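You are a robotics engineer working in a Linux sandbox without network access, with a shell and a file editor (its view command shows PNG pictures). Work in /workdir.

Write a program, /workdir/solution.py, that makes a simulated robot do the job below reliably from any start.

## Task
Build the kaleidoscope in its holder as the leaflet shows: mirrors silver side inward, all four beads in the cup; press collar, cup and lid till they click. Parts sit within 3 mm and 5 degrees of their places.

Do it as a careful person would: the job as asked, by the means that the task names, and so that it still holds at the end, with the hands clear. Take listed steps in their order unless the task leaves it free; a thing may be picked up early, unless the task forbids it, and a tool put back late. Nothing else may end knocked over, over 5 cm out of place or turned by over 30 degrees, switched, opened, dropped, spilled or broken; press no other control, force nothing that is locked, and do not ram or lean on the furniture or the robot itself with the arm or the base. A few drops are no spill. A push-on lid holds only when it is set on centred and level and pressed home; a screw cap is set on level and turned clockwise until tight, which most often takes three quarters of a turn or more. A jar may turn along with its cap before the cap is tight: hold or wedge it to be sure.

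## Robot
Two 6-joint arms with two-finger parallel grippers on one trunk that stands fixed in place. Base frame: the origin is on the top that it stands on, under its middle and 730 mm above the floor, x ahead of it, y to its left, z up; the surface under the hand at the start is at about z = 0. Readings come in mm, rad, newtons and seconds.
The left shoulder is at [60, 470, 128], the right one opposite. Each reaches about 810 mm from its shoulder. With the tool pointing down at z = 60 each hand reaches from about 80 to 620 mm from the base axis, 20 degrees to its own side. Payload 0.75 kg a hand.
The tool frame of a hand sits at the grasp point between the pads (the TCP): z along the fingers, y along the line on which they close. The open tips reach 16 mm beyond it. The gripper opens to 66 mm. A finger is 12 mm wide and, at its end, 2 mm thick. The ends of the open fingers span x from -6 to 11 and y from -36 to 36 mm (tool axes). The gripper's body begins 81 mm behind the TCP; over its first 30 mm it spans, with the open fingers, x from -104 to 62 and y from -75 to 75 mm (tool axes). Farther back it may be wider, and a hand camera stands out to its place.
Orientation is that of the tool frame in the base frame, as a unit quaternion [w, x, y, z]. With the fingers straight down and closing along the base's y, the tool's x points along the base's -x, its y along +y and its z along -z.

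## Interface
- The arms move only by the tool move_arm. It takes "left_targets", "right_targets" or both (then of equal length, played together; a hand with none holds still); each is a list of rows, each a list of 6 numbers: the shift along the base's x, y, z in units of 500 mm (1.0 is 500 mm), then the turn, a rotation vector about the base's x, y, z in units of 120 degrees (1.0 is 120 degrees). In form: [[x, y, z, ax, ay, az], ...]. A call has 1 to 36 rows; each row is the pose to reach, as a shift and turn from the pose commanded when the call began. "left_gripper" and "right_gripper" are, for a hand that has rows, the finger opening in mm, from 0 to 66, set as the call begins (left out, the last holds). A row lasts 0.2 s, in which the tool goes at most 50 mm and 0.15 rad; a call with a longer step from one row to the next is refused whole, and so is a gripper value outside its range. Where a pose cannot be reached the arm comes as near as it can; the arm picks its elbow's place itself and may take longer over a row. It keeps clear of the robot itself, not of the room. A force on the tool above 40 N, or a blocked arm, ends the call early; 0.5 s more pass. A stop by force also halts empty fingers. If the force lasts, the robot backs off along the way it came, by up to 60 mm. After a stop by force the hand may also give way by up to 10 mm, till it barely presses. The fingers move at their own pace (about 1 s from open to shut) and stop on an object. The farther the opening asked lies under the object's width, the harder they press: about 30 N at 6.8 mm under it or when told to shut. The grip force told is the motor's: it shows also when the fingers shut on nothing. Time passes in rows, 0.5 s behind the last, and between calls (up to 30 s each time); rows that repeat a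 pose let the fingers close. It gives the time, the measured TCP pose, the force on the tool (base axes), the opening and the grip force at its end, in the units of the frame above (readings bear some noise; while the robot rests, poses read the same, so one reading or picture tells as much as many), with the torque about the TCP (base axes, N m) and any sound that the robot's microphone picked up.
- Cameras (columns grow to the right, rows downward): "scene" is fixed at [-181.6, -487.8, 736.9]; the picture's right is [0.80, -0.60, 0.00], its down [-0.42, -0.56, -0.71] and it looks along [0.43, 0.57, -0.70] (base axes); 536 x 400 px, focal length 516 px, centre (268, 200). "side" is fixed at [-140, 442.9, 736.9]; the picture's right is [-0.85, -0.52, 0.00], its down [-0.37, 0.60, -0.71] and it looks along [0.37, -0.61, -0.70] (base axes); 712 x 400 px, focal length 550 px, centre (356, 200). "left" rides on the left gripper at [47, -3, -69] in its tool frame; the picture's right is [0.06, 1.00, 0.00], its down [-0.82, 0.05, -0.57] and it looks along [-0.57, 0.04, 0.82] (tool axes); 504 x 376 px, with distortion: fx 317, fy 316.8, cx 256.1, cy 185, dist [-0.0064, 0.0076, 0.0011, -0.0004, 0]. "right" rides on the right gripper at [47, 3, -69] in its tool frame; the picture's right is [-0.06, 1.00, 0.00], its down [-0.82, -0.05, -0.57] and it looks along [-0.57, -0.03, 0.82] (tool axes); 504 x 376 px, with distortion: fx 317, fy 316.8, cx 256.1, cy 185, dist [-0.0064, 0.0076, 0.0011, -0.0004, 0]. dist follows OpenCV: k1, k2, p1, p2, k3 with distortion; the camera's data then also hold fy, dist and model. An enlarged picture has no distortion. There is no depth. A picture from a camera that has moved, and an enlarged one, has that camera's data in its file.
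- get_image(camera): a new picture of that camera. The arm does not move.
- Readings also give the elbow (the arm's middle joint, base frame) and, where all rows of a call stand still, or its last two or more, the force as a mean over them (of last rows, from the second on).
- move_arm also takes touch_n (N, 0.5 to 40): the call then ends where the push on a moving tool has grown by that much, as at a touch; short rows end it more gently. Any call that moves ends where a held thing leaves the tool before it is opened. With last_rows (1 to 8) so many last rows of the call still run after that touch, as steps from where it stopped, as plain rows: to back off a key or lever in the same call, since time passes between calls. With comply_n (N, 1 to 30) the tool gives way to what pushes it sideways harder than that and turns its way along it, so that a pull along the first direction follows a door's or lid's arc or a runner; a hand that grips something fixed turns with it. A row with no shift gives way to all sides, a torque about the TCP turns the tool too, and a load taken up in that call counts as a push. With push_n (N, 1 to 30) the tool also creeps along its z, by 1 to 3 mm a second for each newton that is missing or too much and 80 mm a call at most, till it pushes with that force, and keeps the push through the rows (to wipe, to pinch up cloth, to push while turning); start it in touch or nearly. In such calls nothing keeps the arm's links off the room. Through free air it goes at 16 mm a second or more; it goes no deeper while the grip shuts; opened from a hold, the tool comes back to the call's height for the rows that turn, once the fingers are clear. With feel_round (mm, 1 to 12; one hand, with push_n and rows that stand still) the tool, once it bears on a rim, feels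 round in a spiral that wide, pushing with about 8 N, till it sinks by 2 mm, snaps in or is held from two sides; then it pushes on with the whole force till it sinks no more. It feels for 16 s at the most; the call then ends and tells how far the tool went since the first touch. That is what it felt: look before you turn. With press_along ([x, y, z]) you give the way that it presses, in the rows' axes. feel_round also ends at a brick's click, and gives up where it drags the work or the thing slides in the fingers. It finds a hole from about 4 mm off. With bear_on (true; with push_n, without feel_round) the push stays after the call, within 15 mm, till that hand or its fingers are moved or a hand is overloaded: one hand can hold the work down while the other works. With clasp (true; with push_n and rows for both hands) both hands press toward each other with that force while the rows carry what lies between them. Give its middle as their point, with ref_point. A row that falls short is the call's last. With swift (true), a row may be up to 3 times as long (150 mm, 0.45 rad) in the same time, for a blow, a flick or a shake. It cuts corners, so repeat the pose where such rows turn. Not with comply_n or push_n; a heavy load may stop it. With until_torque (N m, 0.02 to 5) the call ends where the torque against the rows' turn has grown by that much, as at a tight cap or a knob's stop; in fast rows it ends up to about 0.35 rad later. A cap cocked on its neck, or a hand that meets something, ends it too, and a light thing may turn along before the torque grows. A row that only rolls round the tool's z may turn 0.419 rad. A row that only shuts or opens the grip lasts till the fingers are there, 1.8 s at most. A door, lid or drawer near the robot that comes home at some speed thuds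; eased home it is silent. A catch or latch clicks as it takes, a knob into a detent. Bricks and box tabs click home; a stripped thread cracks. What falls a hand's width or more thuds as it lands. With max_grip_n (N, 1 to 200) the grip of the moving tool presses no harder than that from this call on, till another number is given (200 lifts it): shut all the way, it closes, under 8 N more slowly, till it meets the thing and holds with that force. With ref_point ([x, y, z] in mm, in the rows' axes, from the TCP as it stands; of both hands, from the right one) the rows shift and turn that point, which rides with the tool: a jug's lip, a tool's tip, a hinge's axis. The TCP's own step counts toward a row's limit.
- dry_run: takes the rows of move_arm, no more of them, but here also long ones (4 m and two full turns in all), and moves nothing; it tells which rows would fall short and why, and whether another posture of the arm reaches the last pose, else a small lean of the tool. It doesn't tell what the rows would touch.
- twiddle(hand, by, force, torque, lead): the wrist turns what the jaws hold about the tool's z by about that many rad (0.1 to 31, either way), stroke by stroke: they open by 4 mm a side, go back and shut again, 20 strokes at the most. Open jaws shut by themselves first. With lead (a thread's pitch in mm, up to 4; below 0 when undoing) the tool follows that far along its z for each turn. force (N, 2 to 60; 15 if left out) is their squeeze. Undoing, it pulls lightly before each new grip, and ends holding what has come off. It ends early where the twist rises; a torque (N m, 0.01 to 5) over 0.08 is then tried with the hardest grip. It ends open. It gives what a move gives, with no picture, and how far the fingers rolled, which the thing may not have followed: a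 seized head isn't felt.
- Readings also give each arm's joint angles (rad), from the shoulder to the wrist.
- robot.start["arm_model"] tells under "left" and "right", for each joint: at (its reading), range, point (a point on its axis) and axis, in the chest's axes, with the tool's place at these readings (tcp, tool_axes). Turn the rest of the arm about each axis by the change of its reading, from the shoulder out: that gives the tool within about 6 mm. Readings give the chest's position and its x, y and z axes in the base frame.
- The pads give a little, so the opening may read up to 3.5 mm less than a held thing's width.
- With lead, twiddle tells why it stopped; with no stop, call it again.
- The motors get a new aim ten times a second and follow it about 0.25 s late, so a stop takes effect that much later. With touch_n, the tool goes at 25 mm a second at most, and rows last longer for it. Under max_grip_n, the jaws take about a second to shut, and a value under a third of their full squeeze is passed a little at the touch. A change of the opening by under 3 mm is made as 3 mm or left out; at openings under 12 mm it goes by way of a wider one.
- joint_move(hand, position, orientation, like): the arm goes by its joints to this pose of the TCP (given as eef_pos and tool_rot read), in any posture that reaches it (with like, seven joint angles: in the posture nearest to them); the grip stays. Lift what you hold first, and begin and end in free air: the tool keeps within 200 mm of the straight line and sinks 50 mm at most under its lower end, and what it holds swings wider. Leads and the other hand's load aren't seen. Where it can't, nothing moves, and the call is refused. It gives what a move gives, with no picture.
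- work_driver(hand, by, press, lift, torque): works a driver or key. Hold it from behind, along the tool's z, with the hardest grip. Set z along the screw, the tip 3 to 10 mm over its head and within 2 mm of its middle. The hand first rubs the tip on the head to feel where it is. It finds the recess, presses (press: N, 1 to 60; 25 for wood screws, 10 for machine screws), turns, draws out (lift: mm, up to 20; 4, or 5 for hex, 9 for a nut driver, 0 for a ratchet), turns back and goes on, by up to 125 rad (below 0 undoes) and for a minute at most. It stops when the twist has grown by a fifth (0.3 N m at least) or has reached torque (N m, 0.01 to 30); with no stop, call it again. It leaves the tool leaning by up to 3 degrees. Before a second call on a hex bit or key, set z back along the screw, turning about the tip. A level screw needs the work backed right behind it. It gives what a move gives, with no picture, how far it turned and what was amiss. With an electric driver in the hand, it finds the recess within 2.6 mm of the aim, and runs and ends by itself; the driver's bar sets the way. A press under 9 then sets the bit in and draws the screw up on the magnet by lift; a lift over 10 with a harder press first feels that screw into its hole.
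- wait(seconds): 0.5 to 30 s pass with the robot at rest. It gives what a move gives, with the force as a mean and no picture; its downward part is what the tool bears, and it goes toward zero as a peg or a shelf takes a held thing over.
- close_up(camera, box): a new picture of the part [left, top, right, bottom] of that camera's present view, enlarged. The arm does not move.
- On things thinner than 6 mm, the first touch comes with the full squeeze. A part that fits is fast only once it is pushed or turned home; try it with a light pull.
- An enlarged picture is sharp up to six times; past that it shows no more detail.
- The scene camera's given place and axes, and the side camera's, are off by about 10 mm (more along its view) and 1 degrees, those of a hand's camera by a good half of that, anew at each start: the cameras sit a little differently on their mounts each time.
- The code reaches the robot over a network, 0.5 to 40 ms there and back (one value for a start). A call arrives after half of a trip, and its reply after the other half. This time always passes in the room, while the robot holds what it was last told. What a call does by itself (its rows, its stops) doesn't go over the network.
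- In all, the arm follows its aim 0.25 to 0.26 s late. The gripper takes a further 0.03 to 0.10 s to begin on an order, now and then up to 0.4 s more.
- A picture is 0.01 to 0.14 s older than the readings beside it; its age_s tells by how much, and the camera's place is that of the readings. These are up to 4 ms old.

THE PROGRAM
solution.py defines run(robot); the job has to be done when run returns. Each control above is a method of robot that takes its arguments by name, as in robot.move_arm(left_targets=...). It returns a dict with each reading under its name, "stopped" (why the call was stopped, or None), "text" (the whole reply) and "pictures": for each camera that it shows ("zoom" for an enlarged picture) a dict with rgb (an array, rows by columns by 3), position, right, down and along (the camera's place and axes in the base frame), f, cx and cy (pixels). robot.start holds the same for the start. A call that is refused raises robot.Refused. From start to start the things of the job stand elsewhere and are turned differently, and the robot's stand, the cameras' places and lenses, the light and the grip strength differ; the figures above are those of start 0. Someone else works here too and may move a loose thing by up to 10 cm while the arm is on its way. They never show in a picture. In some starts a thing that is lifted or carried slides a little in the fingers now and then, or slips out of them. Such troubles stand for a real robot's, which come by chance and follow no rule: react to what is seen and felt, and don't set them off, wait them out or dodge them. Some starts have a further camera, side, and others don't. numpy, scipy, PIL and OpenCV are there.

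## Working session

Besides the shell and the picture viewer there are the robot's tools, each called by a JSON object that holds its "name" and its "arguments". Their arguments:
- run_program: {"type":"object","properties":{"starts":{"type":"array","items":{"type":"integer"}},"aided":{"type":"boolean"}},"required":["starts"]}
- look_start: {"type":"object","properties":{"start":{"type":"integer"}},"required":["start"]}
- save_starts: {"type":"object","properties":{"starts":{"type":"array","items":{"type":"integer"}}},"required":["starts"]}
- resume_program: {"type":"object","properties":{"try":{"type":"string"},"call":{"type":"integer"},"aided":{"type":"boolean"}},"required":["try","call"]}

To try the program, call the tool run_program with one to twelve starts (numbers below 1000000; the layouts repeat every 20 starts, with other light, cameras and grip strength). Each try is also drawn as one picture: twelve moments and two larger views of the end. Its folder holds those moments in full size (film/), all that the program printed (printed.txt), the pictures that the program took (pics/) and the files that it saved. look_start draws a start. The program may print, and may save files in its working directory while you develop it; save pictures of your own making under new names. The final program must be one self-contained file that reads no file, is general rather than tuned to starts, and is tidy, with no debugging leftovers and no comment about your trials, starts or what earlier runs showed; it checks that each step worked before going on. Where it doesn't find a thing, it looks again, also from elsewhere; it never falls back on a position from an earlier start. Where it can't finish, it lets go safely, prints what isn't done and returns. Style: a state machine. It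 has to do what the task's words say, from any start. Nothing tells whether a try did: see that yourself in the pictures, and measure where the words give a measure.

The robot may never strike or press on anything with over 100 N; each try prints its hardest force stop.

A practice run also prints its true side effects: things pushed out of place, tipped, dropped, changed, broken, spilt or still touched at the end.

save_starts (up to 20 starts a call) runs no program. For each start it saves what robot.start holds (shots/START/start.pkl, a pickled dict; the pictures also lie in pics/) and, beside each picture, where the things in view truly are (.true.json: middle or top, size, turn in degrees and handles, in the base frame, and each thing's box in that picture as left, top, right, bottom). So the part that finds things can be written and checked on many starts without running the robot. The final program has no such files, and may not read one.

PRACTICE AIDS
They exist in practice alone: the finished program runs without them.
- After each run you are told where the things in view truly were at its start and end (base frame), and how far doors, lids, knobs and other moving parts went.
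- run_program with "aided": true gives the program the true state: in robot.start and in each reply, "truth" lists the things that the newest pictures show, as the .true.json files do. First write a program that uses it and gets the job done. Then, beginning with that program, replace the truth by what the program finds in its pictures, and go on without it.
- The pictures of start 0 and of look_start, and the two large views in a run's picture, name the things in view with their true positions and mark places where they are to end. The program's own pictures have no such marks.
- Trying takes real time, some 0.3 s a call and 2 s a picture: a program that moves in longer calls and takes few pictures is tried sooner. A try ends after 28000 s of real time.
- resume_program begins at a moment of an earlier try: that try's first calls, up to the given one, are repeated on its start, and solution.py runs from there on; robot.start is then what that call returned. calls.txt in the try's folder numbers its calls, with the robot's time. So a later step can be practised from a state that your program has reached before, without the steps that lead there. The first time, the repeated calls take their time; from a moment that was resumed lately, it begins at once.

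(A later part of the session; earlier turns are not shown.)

```bash
cd /workdir && cat > dev_list.py <<'E'
import json,glob,pickle
for s in range(20):
    T={}
    seen=set()
    out=[]
    for c in ['scene','side','left','right']:
        try: j=json.load(open(f'shots/{s}/pics/000_{c}.true.json'))
        except: print('no',c); continue
        for t in j['things']:
            k=(t['name'],tuple(t['centre']))
            if k in seen: continue
            seen.add(k); out.append((c,t))
    st=pickle.load(open(f'shots/{s}/start.pkl','rb'))
    print('==',s,st['left_eef_pos'],st['right_eef_pos'],st['arm_model']['left']['point'][0],st['arm_model']['right']['point'][0], st['chest position'])
    for c,t in sorted(out,key=lambda x:x[1]['name']):
        print('  ',c[:2] if c!='scene' else '  ',t['name'],[int(x) for x in t['centre']],t.get('size'),t.get('yaw'),t.get('tilt'),t.get('foot_top_z'))
E
python3 dev_list.py
```

```text
== 0 [277.9, 78.6, 295.0] [337.6, -246.2, 261.5] [60.0, 470.0, -48.0] [60.0, -470.0, -48.0] [-0.1, -0.0, 128.0]
      bead cup [204, -131, 27] [50.0, 50.0, 30.0] -166.0 0 [12.0, 42.0]
      faceted bead [128, -31, 20] [16.0, 16.0, 15.0] -48.0 0 [12.0, 27.0]
      faceted bead [258, -59, 20] [16.0, 16.0, 15.0] -7.0 0 [12.0, 27.0]
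      faceted bead [88, -155, 20] [16.0, 16.0, 15.0] 77.0 0 [12.0, 27.0]
      faceted bead [163, -249, 8] [16.0, 16.0, 15.0] 132.0 0 [0.0, 15.0]
      frosted lid [240, -237, 16] [57.0, 57.0, 12.0] -55.0 22 [-2.0, 34.0]
      kaleidoscope leaflet [475, -20, 133] [420.0, 193.0, 265.0] -94.0 0 [0.0, 265.0]
      kaleidoscope tube [183, -10, 58] [50.0, 50.0, 92.0] -90.0 0 [12.0, 104.0]
      kit board [163, -10, 19] [460.0, 200.0, 38.0] -90.0 0 [0.0, 38.0]
      mirror strip [213, 185, 63] [30.0, 2.0, 102.0] -90.0 0 [12.0, 114.0]
      mirror strip [213, 125, 63] [30.0, 2.0, 102.0] -90.0 0 [12.0, 114.0]
      mirror strip [213, 65, 63] [30.0, 2.0, 102.0] -90.0 0 [12.0, 114.0]
      teal painting smock [399, -367, 24] None None None None
      tube collar [280, 82, 26] [57.0, 57.0, 36.0] -156.0 17 [-3.0, 54.0]
      yellow painted t-shirt [396, 359, 32] None None None None
== 1 [293.6, 196.5, 261.6] [345.9, -73.0, 260.4] [60.0, 470.0, -48.0] [60.0, -470.0, -48.0] [0.0, 0.0, 128.0]
      bead cup [208, -55, 27] [50.0, 50.0, 30.0] 90.0 0 [12.0, 42.0]
      faceted bead [109, 92, 20] [16.0, 16.0, 15.0] -43.0 0 [12.0, 27.0]
      faceted bead [299, 20, 8] [16.0, 16.0, 15.0] -112.0 180 [0.0, 15.0]
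      faceted bead [160, -142, 20] [16.0, 16.0, 15.0] 132.0 0 [12.0, 27.0]
      faceted bead [99, -62, 20] [16.0, 16.0, 15.0] 87.0 0 [12.0, 27.0]
      frosted lid [227, -155, 18] [57.0, 57.0, 12.0] 28.0 0 [12.0, 24.0]
      kaleidoscope leaflet [443, 43, 133] [420.0, 193.0, 265.0] -96.0 0 [0.0, 265.0]
      kaleidoscope tube [183, 40, 58] [50.0, 50.0, 92.0] -90.0 0 [12.0, 104.0]
      kit board [163, 40, 19] [460.0, 200.0, 38.0] -90.0 0 [0.0, 38.0]
      mirror strip [213, 235, 63] [30.0, 2.0, 102.0] -90.0 0 [12.0, 114.0]
      mirror strip [213, 175, 63] [30.0, 2.0, 102.0] -90.0 0 [12.0, 114.0]
      mirror strip [213, 115, 63] [30.0, 2.0, 102.0] -90.0 0 [12.0, 114.0]
      teal painting smock [399, -317, 24] None None None None
      tube collar [97, 249, 30] [57.0, 57.0, 36.0] 144.0 0 [12.0, 48.0]
      yellow painted t-shirt [396, 409, 32] None None None None
== 2 [292.7, 335.6, 262.3] [300.5, -470.3, 325.1] [60.0, 470.0, -48.0] [60.0, -470.0, -48.0] [0.1, 0.0, 127.9]
      bead cup [78, 181, 27] [50.0, 50.0, 30.0] 43.0 0 [12.0, 42.0]
      faceted bead [136, -55, 20] [16.0, 16.0, 15.0] -2.0 0 [12.0, 27.0]
      faceted bead [211, -53, 20] [16.0, 16.0, 15.0] -63.0 0 [12.0, 27.0]
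      faceted bead [260, -159, 20] [16.0, 16.0, 15.0] 56.0 0 [12.0, 27.0]
      faceted bead [249, 12, 20] [16.0, 16.0, 15.0] 96.0 0 [12.0, 27.0]
      frosted lid [208, -143, 18] [57.0, 57.0, 12.0] 90.0 0 [12.0, 24.0]
      kaleidoscope leaflet [434, 50, 133] [420.0, 193.0, 265.0] -101.0 0 [0.0, 265.0]
      kaleidoscope tube [183, 40, 58] [50.0, 50.0, 92.0] -90.0 0 [12.0, 104.0]
      kit board [163, 40, 19] [460.0, 200.0, 38.0] -90.0 0 [0.0, 38.0]
      mirror strip [213, 235, 63] [30.0, 2.0, 102.0] -90.0 0 [12.0, 114.0]
      mirror strip [213, 175, 63] [30.0, 2.0, 102.0] -90.0 0 [12.0, 114.0]
      mirror strip [213, 115, 63] [30.0, 2.0, 102.0] -90.0 0 [12.0, 114.0]
      teal painting smock [399, -317, 24] None None None None
      tube collar [151, 279, 28] [57.0, 57.0, 36.0] -137.0 25 [-5.0, 61.0]
      yellow painted t-shirt [396, 409, 32] None None None None
== 3 [341.1, 303.0, 261.8] [300.5, -470.0, 325.1] [60.0, 470.0, -48.0] [60.0, -470.0, -48.0] [-0.1, 0.0, 128.0]
      bead cup [252, -58, 27] [50.0, 50.0, 30.0] 114.0 0 [12.0, 42.0]
      faceted bead [133, 110, 20] [16.0, 16.0, 15.0] 32.0 0 [12.0, 27.0]
      faceted bead [251, 118, 20] [16.0, 16.0, 15.0] -22.0 0 [12.0, 27.0]
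      faceted bead [180, 105, 20] [16.0, 16.0, 15.0] -38.0 0 [12.0, 27.0]
      faceted bead [133, -89, 20] [16.0, 16.0, 15.0] 101.0 0 [12.0, 27.0]
      frosted lid [188, -181, 18] [57.0, 57.0, 12.0] 172.0 0 [12.0, 24.0]
      kaleidoscope leaflet [490, 4, 133] [420.0, 193.0, 265.0] -89.0 0 [0.0, 265.0]
      kaleidoscope tube [183, 40, 58] [50.0, 50.0, 92.0] -90.0 0 [12.0, 104.0]
      kit board [163, 40, 19] [460.0, 200.0, 38.0] -90.0 0 [0.0, 38.0]
      mirror strip [213, 235, 63] [30.0, 2.0, 102.0] -90.0 0 [12.0, 114.0]
      mirror strip [213, 175, 63] [30.0, 2.0, 102.0] -90.0 0 [12.0, 114.0]
      mirror strip [213, 115, 63] [30.0, 2.0, 102.0] -90.0 0 [12.0, 114.0]
      teal painting smock [399, -317, 24] None None None None
      tube collar [99, 269, 30] [57.0, 57.0, 36.0] 79.0 0 [12.0, 48.0]
      yellow painted t-shirt [396, 409, 32] None None None None
== 4 [322.3, 380.0, 333.7] [300.7, -470.0, 324.9] [60.0, 470.0, -48.0] [60.0, -470.0, -48.0] [-0.0, 0.0, 128.2]
      bead cup [53, 183, 24] [50.0, 50.0, 30.0] 110.0 26 [-4.0, 52.0]
      faceted bead [86, 2, 20] [16.0, 16.0, 15.0] -92.0 0 [12.0, 27.0]
      faceted bead [168, 238, 20] [16.0, 16.0, 15.0] 79.0 0 [12.0, 27.0]
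      faceted bead [195, -74, 20] [16.0, 16.0, 15.0] -153.0 0 [12.0, 27.0]
      faceted bead [205, -112, 20] [16.0, 16.0, 15.0] 163.0 0 [12.0, 27.0]
      frosted lid [198, -172, 18] [57.0, 57.0, 12.0] 27.0 0 [12.0, 24.0]
      mirror strip [213, 235, 63] [30.0, 2.0, 102.0] -90.0 0 [12.0, 114.0]
      mirror strip [213, 175, 63] [30.0, 2.0, 102.0] -90.0 0 [12.0, 114.0]
      mirror strip [213, 115, 63] [30.0, 2.0, 102.0] -90.0 0 [12.0, 114.0]
      teal painting smock [399, -317, 24] None None None None
      tube collar [280, 216, 26] [57.0, 57.0, 36.0] -83.0 17 [-1.0, 52.0]
      yellow painted t-shirt [396, 409, 32] None None None None
== 5 [322.5, 142.9, 261.1] [280.1, -70.2, 286.1] [60.0, 470.0, -48.0] [60.0, -470.0, -48.0] [0.1, -0.1, 127.9]
      bead cup [272, 5, 24] [50.0, 50.0, 30.0] 70.0 27 [-4.0, 52.0]
      faceted bead [138, 123, 20] [16.0, 16.0, 15.0] -123.0 0 [12.0, 27.0]
      faceted bead [78, -135, 20] [16.0, 16.0, 15.0] -176.0 0 [12.0, 27.0]
      faceted bead [202, -90, 20] [16.0, 16.0, 15.0] 67.0 0 [12.0, 27.0]
      faceted bead [151, -138, 20] [16.0, 16.0, 15.0] -55.0 0 [12.0, 27.0]
      frosted lid [242, -148, 18] [57.0, 57.0, 12.0] 75.0 0 [12.0, 24.0]
      kaleidoscope leaflet [454, 52, 133] [420.0, 193.0, 265.0] -98.0 0 [0.0, 265.0]
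      kaleidoscope tube [183, 40, 58] [50.0, 50.0, 92.0] -90.0 0 [12.0, 104.0]
      kit board [163, 40, 19] [460.0, 200.0, 38.0] -90.0 0 [0.0, 38.0]
      mirror strip [213, 235, 63] [30.0, 2.0, 102.0] -90.0 0 [12.0, 114.0]
      mirror strip [213, 175, 63] [30.0, 2.0, 102.0] -90.0 0 [12.0, 114.0]
      mirror strip [213, 115, 63] [30.0, 2.0, 102.0] -90.0 0 [12.0, 114.0]
      teal painting smock [399, -317, 24] None None None None
      tube collar [157, 284, 26] [57.0, 57.0, 36.0] -147.0 19 [-4.0, 56.0]
      yellow painted t-shirt [396, 409, 32] None None None None
== 6 [284.5, 210.6, 286.0] [285.2, -50.0, 260.3] [60.0, 470.0, -48.0] [60.0, -470.0, -48.0] [0.0, 0.1, 128.0]
      bead cup [275, 91, 23] [50.0, 50.0, 30.0] -145.0 23 [-4.0, 50.0]
      faceted bead [150, 90, 20] [16.0, 16.0, 15.0] -168.0 0 [12.0, 27.0]
      faceted bead [76, -181, 20] [16.0, 16.0, 15.0] 13.0 0 [12.0, 27.0]
      faceted bead [64, 140, 20] [16.0, 16.0, 15.0] 77.0 0 [12.0, 27.0]
      faceted bead [182, -67, 20] [16.0, 16.0, 15.0] 5.0 0 [12.0, 27.0]
      frosted lid [208, -143, 18] [57.0, 57.0, 12.0] 90.0 0 [12.0, 24.0]
      kaleidoscope leaflet [498, 34, 133] [420.0, 193.0, 265.0] -91.0 0 [0.0, 265.0]
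      kaleidoscope tube [183, 40, 58] [50.0, 50.0, 92.0] -90.0 0 [12.0, 104.0]
      kit board [163, 40, 19] [460.0, 200.0, 38.0] -90.0 0 [0.0, 38.0]
      mirror strip [213, 235, 63] [30.0, 2.0, 102.0] -90.0 0 [12.0, 114.0]
      mirror strip [213, 175, 63] [30.0, 2.0, 102.0] -90.0 0 [12.0, 114.0]
      mirror strip [213, 115, 63] [30.0, 2.0, 102.0] -90.0 0 [12.0, 114.0]
      teal painting smock [399, -317, 24] None None None None
      tube collar [114, 200, 30] [57.0, 57.0, 36.0] 10.0 0 [12.0, 48.0]
      yellow painted t-shirt [396, 409, 32] None None None None
== 7 [308.8, 172.2, 292.3] [338.6, -98.0, 260.4] [60.0, 470.0, -48.0] [60.0, -470.0, -48.0] [-0.2, -0.2, 128.0]
      bead cup [228, -55, 27] [50.0, 50.0, 30.0] 110.0 0 [12.0, 42.0]
      faceted bead [158, -46, 20] [16.0, 16.0, 15.0] 168.0 0 [12.0, 27.0]
      faceted bead [214, -110, 20] [16.0, 16.0, 15.0] 62.0 0 [12.0, 27.0]
      faceted bead [243, 11, 20] [16.0, 16.0, 15.0] -5.0 0 [12.0, 27.0]
      faceted bead [250, -118, 20] [16.0, 16.0, 15.0] 149.0 0 [12.0, 27.0]
      frosted lid [242, -189, 15] [57.0, 57.0, 12.0] -142.0 20 [-3.0, 33.0]
      kaleidoscope leaflet [466, 22, 133] [420.0, 193.0, 265.0] -84.0 0 [0.0, 265.0]
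      kaleidoscope tube [183, 40, 58] [50.0, 50.0, 92.0] -90.0 0 [12.0, 104.0]
      kit board [163, 40, 19] [460.0, 200.0, 38.0] -90.0 0 [0.0, 38.0]
      mirror strip [213, 235, 63] [30.0, 2.0, 102.0] -90.0 0 [12.0, 114.0]
      mirror strip [213, 175, 63] [30.0, 2.0, 102.0] -90.0 0 [12.0, 114.0]
      mirror strip [213, 115, 63] [30.0, 2.0, 102.0] -90.0 0 [12.0, 114.0]
      teal painting smock [399, -317, 24] None None None None
      tube collar [151, 139, 30] [57.0, 57.0, 36.0] -104.0 0 [12.0, 48.0]
      yellow painted t-shirt [396, 409, 32] None None None None
== 8 [320.2, 147.9, 261.3] [326.4, -133.1, 261.0] [60.0, 470.0, -48.0] [60.0, -470.0, -48.0] [-0.1, 0.0, 127.9]
      bead cup [208, -55, 27] [50.0, 50.0, 30.0] 90.0 0 [12.0, 42.0]
      faceted bead [96, 94, 20] [16.0, 16.0, 15.0] 49.0 0 [12.0, 27.0]
      faceted bead [64, -155, 20] [16.0, 16.0, 15.0] -165.0 0 [12.0, 27.0]
      faceted bead [177, 149, 20] [16.0, 16.0, 15.0] -116.0 0 [12.0, 27.0]
      faceted bead [136, -116, 20] [16.0, 16.0, 15.0] -103.0 0 [12.0, 27.0]
      frosted lid [243, -159, 18] [57.0, 57.0, 12.0] -162.0 0 [12.0, 24.0]
      kaleidoscope leaflet [441, 25, 133] [420.0, 193.0, 265.0] -88.0 0 [0.0, 265.0]
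      kaleidoscope tube [183, 40, 58] [50.0, 50.0, 92.0] -90.0 0 [12.0, 104.0]
      kit board [163, 40, 19] [460.0, 200.0, 38.0] -90.0 0 [0.0, 38.0]
      mirror strip [213, 235, 63] [30.0, 2.0, 102.0] -90.0 0 [12.0, 114.0]
      mirror strip [213, 175, 63] [30.0, 2.0, 102.0] -90.0 0 [12.0, 114.0]
      mirror strip [213, 115, 63] [30.0, 2.0, 102.0] -90.0 0 [12.0, 114.0]
      teal painting smock [399, -317, 24] None None None None
      tube collar [95, 250, 30] [57.0, 57.0, 36.0] -45.0 0 [12.0, 48.0]
      yellow painted t-shirt [396, 409, 32] None None None None
== 9 [300.2, 291.8, 294.9] [300.4, -470.4, 324.9] [60.0, 470.0, -48.0] [60.0, -470.0, -48.0] [0.2, -0.1, 128.0]
      bead cup [275, -48, 23] [50.0, 50.0, 30.0] 113.0 23 [-4.0, 50.0]
      faceted bead [147, -71, 20] [16.0, 16.0, 15.0] 154.0 0 [12.0, 27.0]
      faceted bead [130, 192, 20] [16.0, 16.0, 15.0] -43.0 0 [12.0, 27.0]
      faceted bead [237, -157, 20] [16.0, 16.0, 15.0] -129.0 0 [12.0, 27.0]
      faceted bead [182, 85, 20] [16.0, 16.0, 15.0] 63.0 0 [12.0, 27.0]
      frosted lid [250, -223, 17] [57.0, 57.0, 12.0] -26.0 20 [-1.0, 34.0]
      kaleidoscope leaflet [496, -12, 133] [420.0, 193.0, 265.0] -91.0 0 [0.0, 265.0]
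      kaleidoscope tube [183, -10, 58] [50.0, 50.0, 92.0] -90.0 0 [12.0, 104.0]
      kit board [163, -10, 19] [460.0, 200.0, 38.0] -90.0 0 [0.0, 38.0]
      mirror strip [213, 185, 63] [30.0, 2.0, 102.0] -90.0 0 [12.0, 114.0]
      mirror strip [213, 125, 63] [30.0, 2.0, 102.0] -90.0 0 [12.0, 114.0]
      mirror strip [213, 65, 63] [30.0, 2.0, 102.0] -90.0 0 [12.0, 114.0]
      teal painting smock [399, -367, 24] None None None None
      tube collar [277, 98, 26] [57.0, 57.0, 36.0] 140.0 19 [-4.0, 56.0]
      yellow painted t-shirt [396, 359, 32] None None None None
== 10 [304.1, 179.5, 261.7] [286.6, -37.2, 260.1] [60.0, 470.0, -48.0] [60.0, -470.0, -48.0] [-0.1, 0.1, 127.9]
      bead cup [185, -55, 27] [50.0, 50.0, 30.0] 57.0 0 [12.0, 42.0]
      faceted bead [83, 29, 20] [16.0, 16.0, 15.0] -16.0 0 [12.0, 27.0]
      faceted bead [254, 10, 20] [16.0, 16.0, 15.0] 78.0 0 [12.0, 27.0]
      faceted bead [124, -184, 20] [16.0, 16.0, 15.0] -94.0 0 [12.0, 27.0]
      faceted bead [273, -84, 8] [16.0, 16.0, 15.0] -180.0 0 [0.0, 15.0]
      frosted lid [208, -188, 18] [57.0, 57.0, 12.0] -41.0 0 [12.0, 24.0]
      kaleidoscope leaflet [491, 26, 133] [420.0, 193.0, 265.0] -91.0 0 [0.0, 265.0]
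      kaleidoscope tube [183, 40, 58] [50.0, 50.0, 92.0] -90.0 0 [12.0, 104.0]
      kit board [163, 40, 19] [460.0, 200.0, 38.0] -90.0 0 [0.0, 38.0]
      mirror strip [213, 235, 63] [30.0, 2.0, 102.0] -90.0 0 [12.0, 114.0]
      mirror strip [213, 175, 63] [30.0, 2.0, 102.0] -90.0 0 [12.0, 114.0]
      mirror strip [213, 115, 63] [30.0, 2.0, 102.0] -90.0 0 [12.0, 114.0]
      teal painting smock [399, -317, 24] None None None None
      tube collar [164, 130, 30] [57.0, 57.0, 36.0] 167.0 0 [12.0, 48.0]
      yellow painted t-shirt [396, 409, 32] None None None None
== 11 [322.1, 267.3, 284.9] [287.1, -31.8, 259.9] [60.0, 470.0, -48.0] [60.0, -470.0, -48.0] [-0.1, 0.1, 127.9]
      bead cup [275, 99, 23] [50.0, 50.0, 30.0] -105.0 23 [-3.0, 49.0]
      faceted bead [157, 120, 20] [16.0, 16.0, 15.0] -14.0 0 [12.0, 27.0]
      faceted bead [257, -40, 20] [16.0, 16.0, 15.0] -96.0 0 [12.0, 27.0]
      faceted bead [71, -162, 20] [16.0, 16.0, 15.0] -140.0 0 [12.0, 27.0]
      faceted bead [153, -59, 20] [16.0, 16.0, 15.0] 86.0 0 [12.0, 27.0]
      frosted lid [269, -156, 16] [57.0, 57.0, 12.0] -172.0 22 [-1.0, 34.0]
      kaleidoscope leaflet [495, 41, 133] [420.0, 193.0, 265.0] -93.0 0 [0.0, 265.0]
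      kaleidoscope tube [183, 40, 58] [50.0, 50.0, 92.0] -90.0 0 [12.0, 104.0]
      kit board [163, 40, 19] [460.0, 200.0, 38.0] -90.0 0 [0.0, 38.0]
      mirror strip [213, 235, 63] [30.0, 2.0, 102.0] -90.0 0 [12.0, 114.0]
      mirror strip [213, 175, 63] [30.0, 2.0, 102.0] -90.0 0 [12.0, 114.0]
      mirror strip [213, 115, 63] [30.0, 2.0, 102.0] -90.0 0 [12.0, 114.0]
      teal painting smock [399, -317, 24] None None None None
      tube collar [106, 196, 30] [57.0, 57.0, 36.0] -119.0 0 [12.0, 48.0]
      yellow painted t-shirt [396, 409, 32] None None None None
== 12 [272.3, 95.1, 283.1] [333.7, -112.9, 260.1] [60.0, 470.0, -48.0] [60.0, -470.0, -48.0] [-0.2, -0.0, 127.9]
      bead cup [183, -68, 27] [50.0, 50.0, 30.0] 6.0 0 [12.0, 42.0]
      faceted bead [119, -20, 20] [16.0, 16.0, 15.0] 37.0 0 [12.0, 27.0]
      faceted bead [173, -172, 20] [16.0, 16.0, 15.0] 86.0 0 [12.0, 27.0]
      faceted bead [259, -56, 20] [16.0, 16.0, 15.0] 26.0 0 [12.0, 27.0]
      faceted bead [26, -171, 8] [16.0, 16.0, 15.0] -20.0 180 [0.0, 15.0]
      frosted lid [262, -119, 18] [57.0, 57.0, 12.0] -80.0 0 [12.0, 24.0]
      kaleidoscope leaflet [466, 48, 133] [420.0, 193.0, 265.0] -75.0 0 [0.0, 265.0]
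      kaleidoscope tube [183, 40, 58] [50.0, 50.0, 92.0] -90.0 0 [12.0, 104.0]
      kit board [163, 40, 19] [460.0, 200.0, 38.0] -90.0 0 [0.0, 38.0]
      mirror strip [213, 235, 63] [30.0, 2.0, 102.0] -90.0 0 [12.0, 114.0]
      mirror strip [213, 175, 63] [30.0, 2.0, 102.0] -90.0 0 [12.0, 114.0]
      mirror strip [213, 115, 63] [30.0, 2.0, 102.0] -90.0 0 [12.0, 114.0]
      teal painting smock [399, -317, 24] None None None None
      tube collar [111, 237, 30] [57.0, 57.0, 36.0] -34.0 0 [12.0, 48.0]
      yellow painted t-shirt [396, 409, 32] None None None None
== 13 [258.5, 129.8, 306.8] [260.5, -123.9, 302.1] [60.0, 470.0, -48.0] [60.0, -470.0, -48.0] [0.0, 0.1, 127.9]
      bead cup [208, -55, 27] [50.0, 50.0, 30.0] 90.0 0 [12.0, 42.0]
      faceted bead [17, 116, 8] [16.0, 16.0, 15.0] -11.0 54 [-5.0, 21.0]
      faceted bead [290, -117, 7] [16.0, 16.0, 15.0] -31.0 90 [-3.0, 18.0]
      faceted bead [132, 172, 20] [16.0, 16.0, 15.0] -46.0 0 [12.0, 27.0]
      faceted bead [65, -174, 20] [16.0, 16.0, 15.0] -138.0 0 [12.0, 27.0]
      frosted lid [208, -143, 18] [57.0, 57.0, 12.0] 90.0 0 [12.0, 24.0]
      kaleidoscope leaflet [513, 37, 133] [420.0, 193.0, 265.0] -92.0 0 [0.0, 265.0]
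      kaleidoscope tube [183, 40, 58] [50.0, 50.0, 92.0] -90.0 0 [12.0, 104.0]
      kit board [163, 40, 19] [460.0, 200.0, 38.0] -90.0 0 [0.0, 38.0]
      mirror strip [213, 235, 63] [30.0, 2.0, 102.0] -90.0 0 [12.0, 114.0]
      mirror strip [213, 175, 63] [30.0, 2.0, 102.0] -90.0 0 [12.0, 114.0]
      mirror strip [213, 115, 63] [30.0, 2.0, 102.0] -90.0 0 [12.0, 114.0]
      teal painting smock [399, -317, 24] None None None None
      tube collar [84, 238, 30] [57.0, 57.0, 36.0] -119.0 0 [12.0, 48.0]
      yellow painted t-shirt [396, 409, 32] None None None None
== 14 [293.5, 197.2, 293.6] [286.6, -37.0, 260.3] [60.0, 470.0, -48.0] [60.0, -470.0, -48.0] [-0.0, -0.1, 128.0]
      bead cup [208, -55, 27] [50.0, 50.0, 30.0] 90.0 0 [12.0, 42.0]
      faceted bead [97, 110, 20] [16.0, 16.0, 15.0] -102.0 0 [12.0, 27.0]
      faceted bead [81, -82, 20] [16.0, 16.0, 15.0] 113.0 0 [12.0, 27.0]
      faceted bead [103, -159, 20] [16.0, 16.0, 15.0] -163.0 0 [12.0, 27.0]
      faceted bead [281, -41, 7] [16.0, 16.0, 15.0] 142.0 90 [-3.0, 18.0]
      frosted lid [219, -132, 18] [57.0, 57.0, 12.0] -103.0 0 [12.0, 24.0]
      kaleidoscope leaflet [452, 64, 133] [420.0, 193.0, 265.0] -98.0 0 [0.0, 265.0]
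      kaleidoscope tube [183, 40, 58] [50.0, 50.0, 92.0] -90.0 0 [12.0, 104.0]
      kit board [163, 40, 19] [460.0, 200.0, 38.0] -90.0 0 [0.0, 38.0]
      mirror strip [213, 235, 63] [30.0, 2.0, 102.0] -90.0 0 [12.0, 114.0]
      mirror strip [213, 175, 63] [30.0, 2.0, 102.0] -90.0 0 [12.0, 114.0]
      mirror strip [213, 115, 63] [30.0, 2.0, 102.0] -90.0 0 [12.0, 114.0]
      teal painting smock [399, -317, 24] None None None None
      tube collar [273, 251, 26] [57.0, 57.0, 36.0] -18.0 17 [-3.0, 54.0]
      yellow painted t-shirt [396, 409, 32] None None None None
== 15 [349.6, 315.3, 261.8] [342.8, -83.7, 260.5] [60.0, 470.0, -48.0] [60.0, -470.0, -48.0] [-0.1, -0.1, 128.1]
      bead cup [181, -182, 27] [50.0, 50.0, 30.0] -100.0 0 [12.0, 42.0]
      faceted bead [107, 25, 20] [16.0, 16.0, 15.0] 15.0 0 [12.0, 27.0]
      faceted bead [102, 156, 20] [16.0, 16.0, 15.0] -99.0 0 [12.0, 27.0]
      faceted bead [176, 176, 20] [16.0, 16.0, 15.0] 8.0 0 [12.0, 27.0]
      faceted bead [98, -124, 20] [16.0, 16.0, 15.0] -17.0 0 [12.0, 27.0]
      frosted lid [270, -154, 16] [57.0, 57.0, 12.0] 52.0 21 [-4.0, 36.0]
      kaleidoscope leaflet [493, 40, 133] [420.0, 193.0, 265.0] -91.0 0 [0.0, 265.0]
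      kaleidoscope tube [183, 40, 58] [50.0, 50.0, 92.0] -90.0 0 [12.0, 104.0]
      kit board [163, 40, 19] [460.0, 200.0, 38.0] -90.0 0 [0.0, 38.0]
      mirror strip [213, 235, 63] [30.0, 2.0, 102.0] -90.0 0 [12.0, 114.0]
      mirror strip [213, 175, 63] [30.0, 2.0, 102.0] -90.0 0 [12.0, 114.0]
      mirror strip [213, 115, 63] [30.0, 2.0, 102.0] -90.0 0 [12.0, 114.0]
      teal painting smock [399, -317, 24] None None None None
      tube collar [87, 251, 30] [57.0, 57.0, 36.0] 174.0 0 [12.0, 48.0]
      yellow painted t-shirt [396, 409, 32] None None None None
== 16 [334.6, 250.6, 261.8] [285.9, -40.0, 260.0] [60.0, 470.0, -48.0] [60.0, -470.0, -48.0] [-0.0, -0.1, 128.0]
      bead cup [274, -8, 24] [50.0, 50.0, 30.0] 2.0 24 [-1.0, 48.0]
      faceted bead [133, 90, 20] [16.0, 16.0, 15.0] 48.0 0 [12.0, 27.0]
      faceted bead [256, 52, 20] [16.0, 16.0, 15.0] 152.0 0 [12.0, 27.0]
      faceted bead [162, -169, 20] [16.0, 16.0, 15.0] -144.0 0 [12.0, 27.0]
      faceted bead [104, -135, 20] [16.0, 16.0, 15.0] -152.0 0 [12.0, 27.0]
      frosted lid [269, -114, 16] [57.0, 57.0, 12.0] -121.0 22 [-4.0, 36.0]
      kaleidoscope leaflet [521, 24, 133] [420.0, 193.0, 265.0] -87.0 0 [0.0, 265.0]
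      kaleidoscope tube [183, 40, 58] [50.0, 50.0, 92.0] -90.0 0 [12.0, 104.0]
      kit board [163, 40, 19] [460.0, 200.0, 38.0] -90.0 0 [0.0, 38.0]
      mirror strip [213, 235, 63] [30.0, 2.0, 102.0] -90.0 0 [12.0, 114.0]
      mirror strip [213, 175, 63] [30.0, 2.0, 102.0] -90.0 0 [12.0, 114.0]
      mirror strip [213, 115, 63] [30.0, 2.0, 102.0] -90.0 0 [12.0, 114.0]
      teal painting smock [399, -317, 24] None None None None
      tube collar [142, 188, 30] [57.0, 57.0, 36.0] 72.0 0 [12.0, 48.0]
      yellow painted t-shirt [396, 409, 32] None None None None
== 17 [282.8, 212.6, 310.7] [274.5, -88.9, 284.7] [60.0, 470.0, -48.0] [60.0, -470.0, -48.0] [-0.0, 0.0, 128.0]
      bead cup [274, 127, 24] [50.0, 50.0, 30.0] 23.0 24 [-3.0, 51.0]
      faceted bead [103, 130, 20] [16.0, 16.0, 15.0] -175.0 0 [12.0, 27.0]
      faceted bead [279, -146, 7] [16.0, 16.0, 15.0] -91.0 90 [-3.0, 18.0]
      faceted bead [161, 147, 20] [16.0, 16.0, 15.0] -143.0 0 [12.0, 27.0]
      faceted bead [70, -178, 20] [16.0, 16.0, 15.0] -45.0 0 [12.0, 27.0]
      frosted lid [167, -157, 18] [57.0, 57.0, 12.0] -30.0 0 [12.0, 24.0]
      kaleidoscope leaflet [493, 27, 133] [420.0, 193.0, 265.0] -88.0 0 [0.0, 265.0]
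      kaleidoscope tube [183, 40, 58] [50.0, 50.0, 92.0] -90.0 0 [12.0, 104.0]
      kit board [163, 40, 19] [460.0, 200.0, 38.0] -90.0 0 [0.0, 38.0]
      mirror strip [213, 235, 63] [30.0, 2.0, 102.0] -90.0 0 [12.0, 114.0]
      mirror strip [213, 175, 63] [30.0, 2.0, 102.0] -90.0 0 [12.0, 114.0]
      mirror strip [213, 115, 63] [30.0, 2.0, 102.0] -90.0 0 [12.0, 114.0]
      teal painting smock [399, -317, 24] None None None None
      tube collar [80, 222, 30] [57.0, 57.0, 36.0] -116.0 0 [12.0, 48.0]
      yellow painted t-shirt [396, 409, 32] None None None None
== 18 [383.7, 318.0, 261.9] [300.9, -470.3, 324.7] [60.0, 470.0, -48.0] [60.0, -470.0, -48.0] [0.1, 0.0, 128.0]
      bead cup [188, -42, 27] [50.0, 50.0, 30.0] -85.0 0 [12.0, 42.0]
      faceted bead [81, 115, 20] [16.0, 16.0, 15.0] -11.0 0 [12.0, 27.0]
      faceted bead [169, 115, 20] [16.0, 16.0, 15.0] -67.0 0 [12.0, 27.0]
      faceted bead [88, 155, 20] [16.0, 16.0, 15.0] 92.0 0 [12.0, 27.0]
      faceted bead [92, -87, 20] [16.0, 16.0, 15.0] -23.0 0 [12.0, 27.0]
      frosted lid [242, -135, 18] [57.0, 57.0, 12.0] 16.0 0 [12.0, 24.0]
      kaleidoscope leaflet [439, 15, 133] [420.0, 193.0, 265.0] -92.0 0 [0.0, 265.0]
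      kaleidoscope tube [183, 40, 58] [50.0, 50.0, 92.0] -90.0 0 [12.0, 104.0]
      kit board [163, 40, 19] [460.0, 200.0, 38.0] -90.0 0 [0.0, 38.0]
      mirror strip [213, 235, 63] [30.0, 2.0, 102.0] -90.0 0 [12.0, 114.0]
      mirror strip [213, 175, 63] [30.0, 2.0, 102.0] -90.0 0 [12.0, 114.0]
      mirror strip [213, 115, 63] [30.0, 2.0, 102.0] -90.0 0 [12.0, 114.0]
      teal painting smock [399, -317, 24] None None None None
      tube collar [150, 214, 30] [57.0, 57.0, 36.0] -140.0 0 [12.0, 48.0]
      yellow painted t-shirt [396, 409, 32] None None None None
== 19 [293.8, 333.1, 315.3] [300.4, -470.2, 324.9] [60.0, 470.0, -48.0] [60.0, -470.0, -48.0] [-0.0, -0.1, 128.1]
      bead cup [273, 115, 24] [50.0, 50.0, 30.0] -165.0 25 [-3.0, 50.0]
      faceted bead [53, 130, 8] [16.0, 16.0, 15.0] 131.0 0 [0.0, 15.0]
      faceted bead [79, -78, 20] [16.0, 16.0, 15.0] -175.0 0 [12.0, 27.0]
      faceted bead [166, 118, 20] [16.0, 16.0, 15.0] -79.0 0 [12.0, 27.0]
      faceted bead [251, 51, 20] [16.0, 16.0, 15.0] -149.0 0 [12.0, 27.0]
      frosted lid [232, -184, 18] [57.0, 57.0, 12.0] -98.0 0 [12.0, 24.0]
      kaleidoscope leaflet [478, 40, 133] [420.0, 193.0, 265.0] -91.0 0 [0.0, 265.0]
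      kaleidoscope tube [183, 40, 58] [50.0, 50.0, 92.0] -90.0 0 [12.0, 104.0]
      kit board [163, 40, 19] [460.0, 200.0, 38.0] -90.0 0 [0.0, 38.0]
      mirror strip [213, 235, 63] [30.0, 2.0, 102.0] -90.0 0 [12.0, 114.0]
      mirror strip [213, 175, 63] [30.0, 2.0, 102.0] -90.0 0 [12.0, 114.0]
      mirror strip [213, 115, 63] [30.0, 2.0, 102.0] -90.0 0 [12.0, 114.0]
      teal painting smock [399, -317, 24] None None None None
      tube collar [117, 236, 30] [57.0, 57.0, 36.0] -149.0 0 [12.0, 48.0]
      yellow painted t-shirt [396, 409, 32] None None None None
```

```bash
cd /workdir && python3 -c "
import cv2,numpy as np,pickle
for g in range(4):
    ims=[]
    for s in range(g*6,min(20,g*6+6)):
        st=pickle.load(open(f'shots/{s}/start.pkl','rb'))
        im=st['pictures']['scene']['rgb'][:,:,::-1].copy()
        p=st['pictures']['scene']
        print(s,im.shape,p['position'],p['along'],p['f'], st['pictures']['side']['position'],st['pictures']['side']['rgb'].shape,st['pictures']['left']['rgb'].shape,st['pictures']['left']['f'])
        im=cv2.resize(im,(536,400))
        cv2.putText(im,str(s),(5,20),0,0.7,(0,255,0),2)
        ims.append(im)
    while len(ims)<6: ims.append(ims[0]*0)
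    cv2.imwrite(f'pics/m{g}.png',np.vstack([np.hstack(ims[:3]),np.hstack(ims[3:])]))
"
```

```text
0 (400, 536, 3) [-181.6 -487.8  736.9] [ 0.4309  0.5698 -0.6998] 516.3 [-140.   442.9  736.9] (400, 712, 3) (376, 504, 3) 317.0
1 (400, 536, 3) [-198.8  447.3  801.9] [ 0.351  -0.4943 -0.7953] 529.7 [-148.4 -384.7  802.6] (400, 712, 3) (376, 504, 3) 317.0
2 (400, 536, 3) [-125.9  506.2  823.2] [ 0.3638 -0.4792 -0.7988] 549.5 [-338.5 -617.7  692.5] (400, 712, 3) (376, 504, 3) 317.0
3 (400, 536, 3) [-228.1  471.2  791.7] [ 0.4777 -0.5182 -0.7094] 417.2 [-192.2 -574.6  862. ] (400, 712, 3) (376, 504, 3) 317.0
4 (400, 536, 3) [ -844.2 -1122.3  1000.1] [ 0.6212  0.6339 -0.4607] 549.5 [-397.1 -636.4  644.7] (400, 712, 3) (376, 504, 3) 317.0
5 (400, 536, 3) [-203.1 -351.5  814.4] [ 0.3898  0.5051 -0.77  ] 527.8 [-173.   516.4  814.3] (400, 712, 3) (376, 504, 3) 317.0
6 (400, 536, 3) [-266.7  532.1  710.5] [ 0.4118 -0.638  -0.6507] 545.1 [-377.3 -981.7  468.8] (400, 712, 3) (376, 504, 3) 317.0
7 (400, 536, 3) [-189.7  329.9  804.9] [ 0.4414 -0.4106 -0.7979] 549.5 [ 411.  -536.1  672.1] (400, 712, 3) (376, 504, 3) 317.0
8 (400, 536, 3) [-271.2  510.6  763.4] [ 0.3811 -0.5806 -0.7195] 530.8 [-212.4 -454.2  763.6] (400, 712, 3) (376, 504, 3) 317.0
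9 (400, 536, 3) [-401.8 -623.   620.4] [ 0.5598  0.687  -0.4633] 549.5 [-371.1  428.4  674.8] (400, 712, 3) (376, 504, 3) 317.0
10 (400, 536, 3) [-251.8 -485.4  611.8] [ 0.5659  0.6027 -0.5626] 519.1 [ 462.8 -562.3  611.1] (400, 712, 3) (376, 504, 3) 317.0
11 (400, 536, 3) [-286.4 -415.1  662.9] [ 0.5172  0.5773 -0.6318] 505.2 [ 92.2 226.5 961.4] (400, 712, 3) (376, 504, 3) 317.0
12 (400, 536, 3) [-440.3  473.5  622.1] [ 0.6021 -0.5927 -0.5351] 519.5 [-102.  -676.8  594.7] (400, 712, 3) (376, 504, 3) 317.0
13 (400, 536, 3) [-216.  -401.2  795.1] [ 0.4     0.5182 -0.756 ] 483.1 [-152.9  497.6  822.9] (400, 712, 3) (376, 504, 3) 317.0
14 (400, 536, 3) [-322.6 -371.   717.8] [ 0.5237  0.5383 -0.6603] 549.5 [-107.   275.4  940.1] (400, 712, 3) (376, 504, 3) 317.0
15 (400, 536, 3) [-272.5  464.1  762.7] [ 0.4818 -0.4904 -0.7262] 470.0 [-342.8 -392.6  672. ] (400, 712, 3) (376, 504, 3) 317.0
16 (400, 536, 3) [-194.1 -334.   845.8] [ 0.3871  0.4371 -0.8119] 487.4 [-72.7 485.1 845.8] (400, 712, 3) (376, 504, 3) 317.0
17 (400, 536, 3) [-189.3  455.4  825. ] [ 0.3172 -0.5233 -0.7909] 511.7 [-167.9 -405.7  825. ] (400, 712, 3) (376, 504, 3) 317.0
18 (400, 536, 3) [-235.7  538.2  801.3] [ 0.3982 -0.6325 -0.6643] 473.7 [-312.7 -628.4  802.1] (400, 712, 3) (376, 504, 3) 317.0
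19 (400, 536, 3) [-55.2 491.1 890.9] [ 0.1783 -0.4914 -0.8525] 549.5 [-175.3 -572.   893.2] (400, 712, 3) (376, 504, 3) 317.0
```

View /workdir/pics/m0.png

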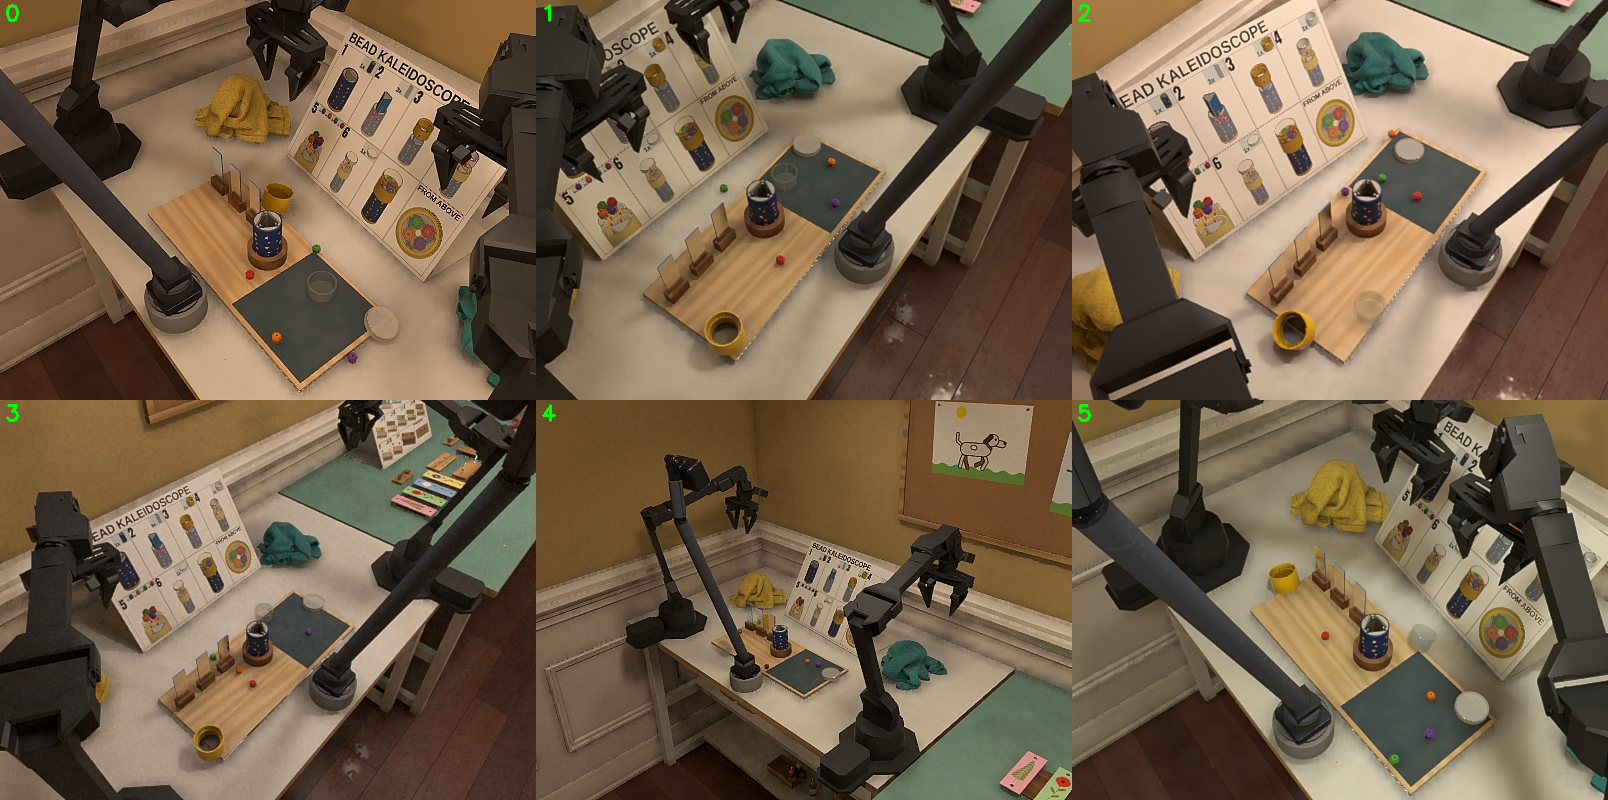

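View /workdir/pics/m1.png

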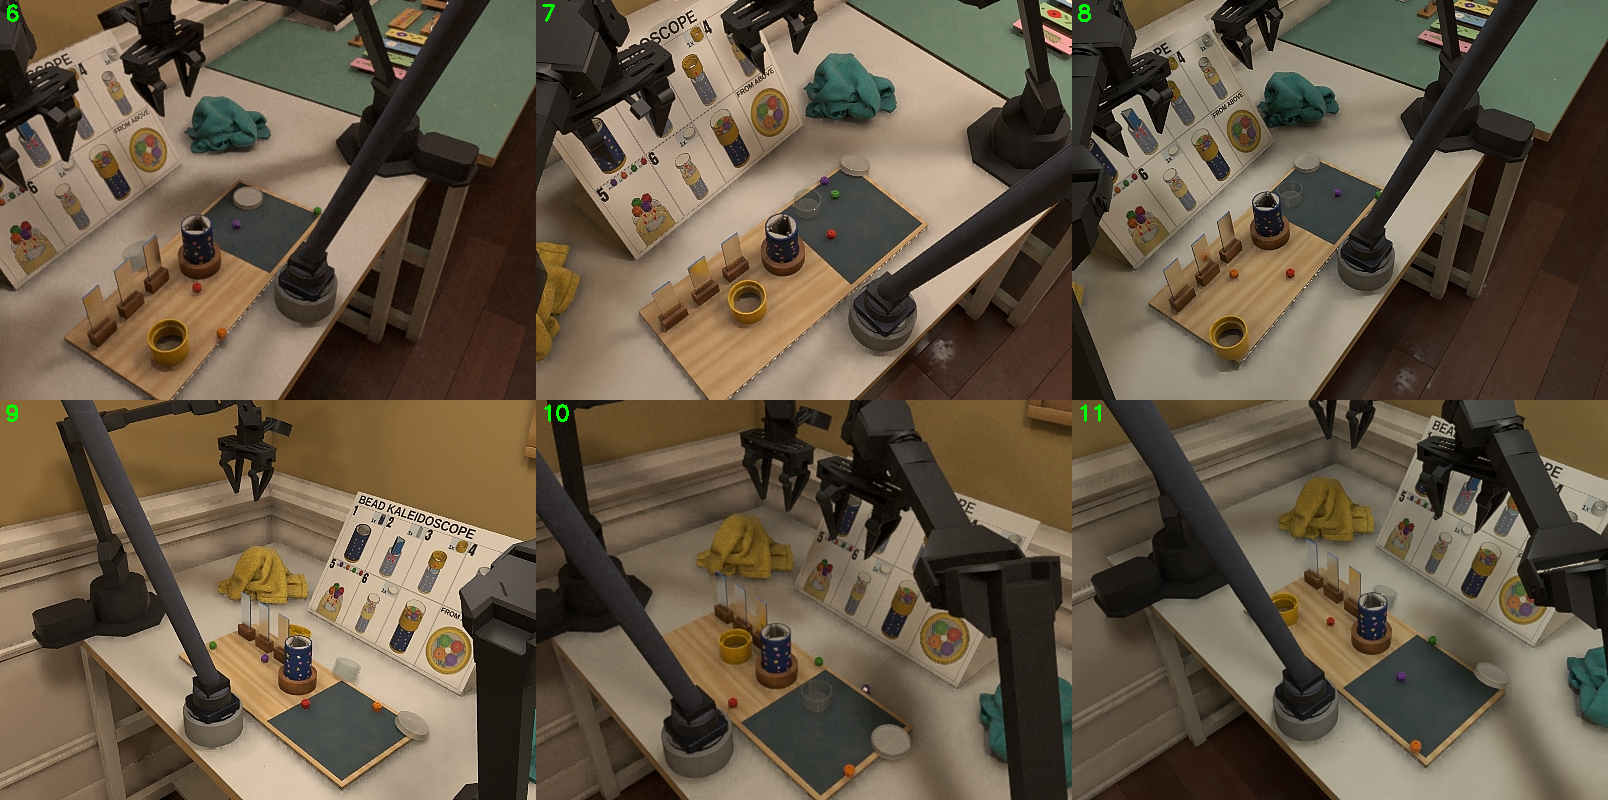

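View /workdir/pics/m2.png

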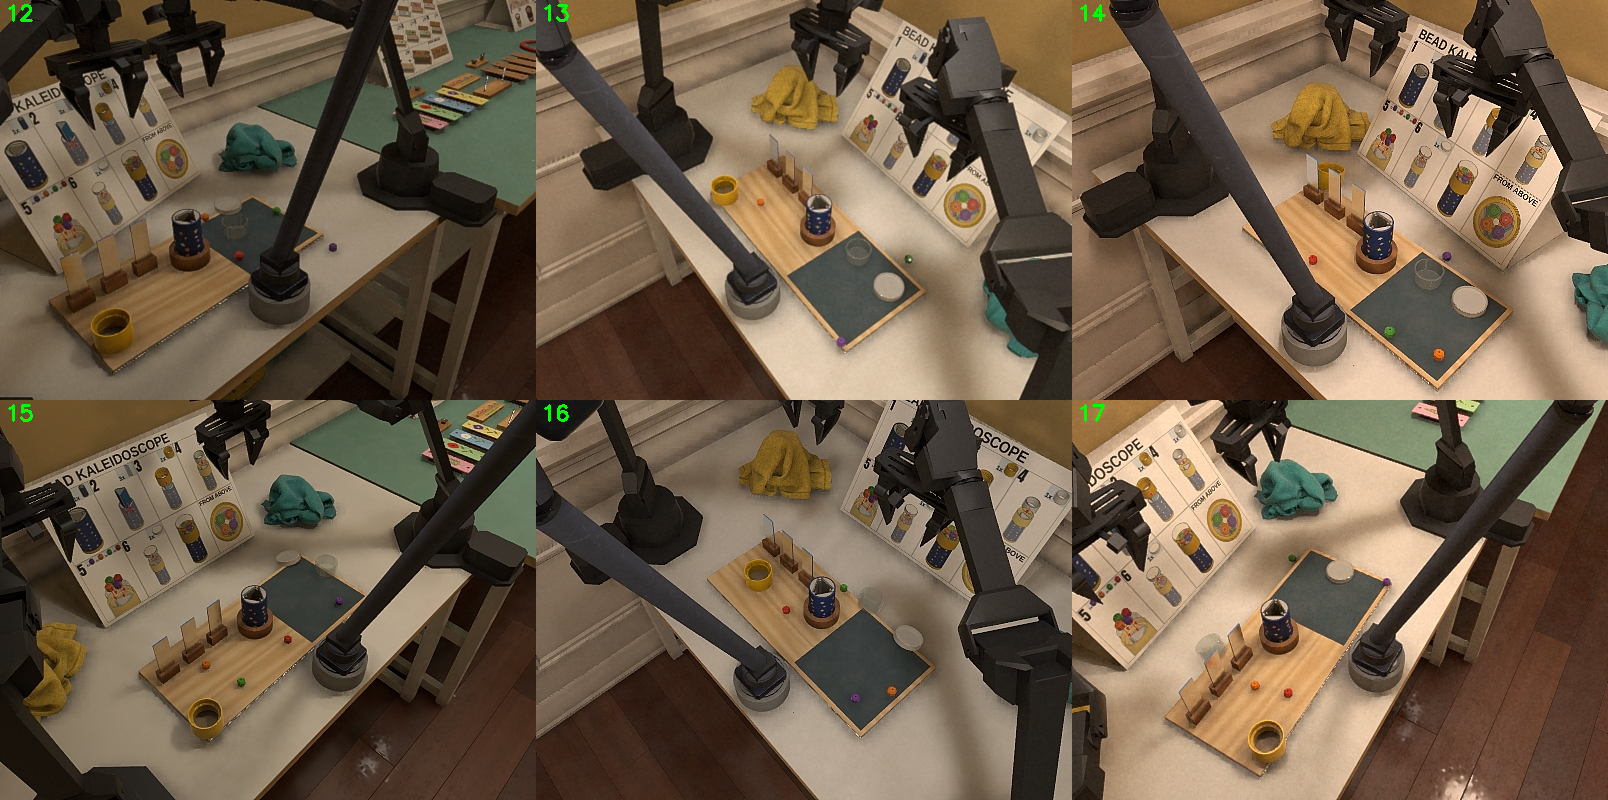

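```bash
cd /workdir && cat > solution.py <<'E'
import numpy as np, cv2, pickle, time
from scipy.spatial.transform import Rotation as Rot
def save(n,p): cv2.imwrite(n+'.png',p['rgb'][:,:,::-1])
def run(robot):
    print([x for x in dir(robot) if not x.startswith('__')])
    print(robot.start.keys())
    for i,(c,b) in enumerate([('scene',[285,26,507,200]),('scene',[285,130,507,283]),('side',[10,60,310,270]),('scene',[200,140,300,270]),('scene',[290,260,410,350]),('side',[200,210,380,370])]):
        r=robot.close_up(camera=c,box=b)
        print(r['text']); p=r['pictures']['zoom']; print({k:(v.shape if k=='rgb' else v) for k,v in p.items()})
    r=robot.get_image(camera='left')
    print(r.keys())
    r=robot.move_arm(left_targets=[[-0.02*k,0,0,0,0,0] for k in range(1,8)])
    print(r['text'],r.keys(),r['pictures'].keys())
    print(r.get('truth'))
    r=robot.wait(seconds=1)
    print(r['text'])
    r=robot.dry_run(left_targets=[[-0.3,-0.2,-0.4,0,0,0]])
    print(r)
E
```

```text
(no output)
```

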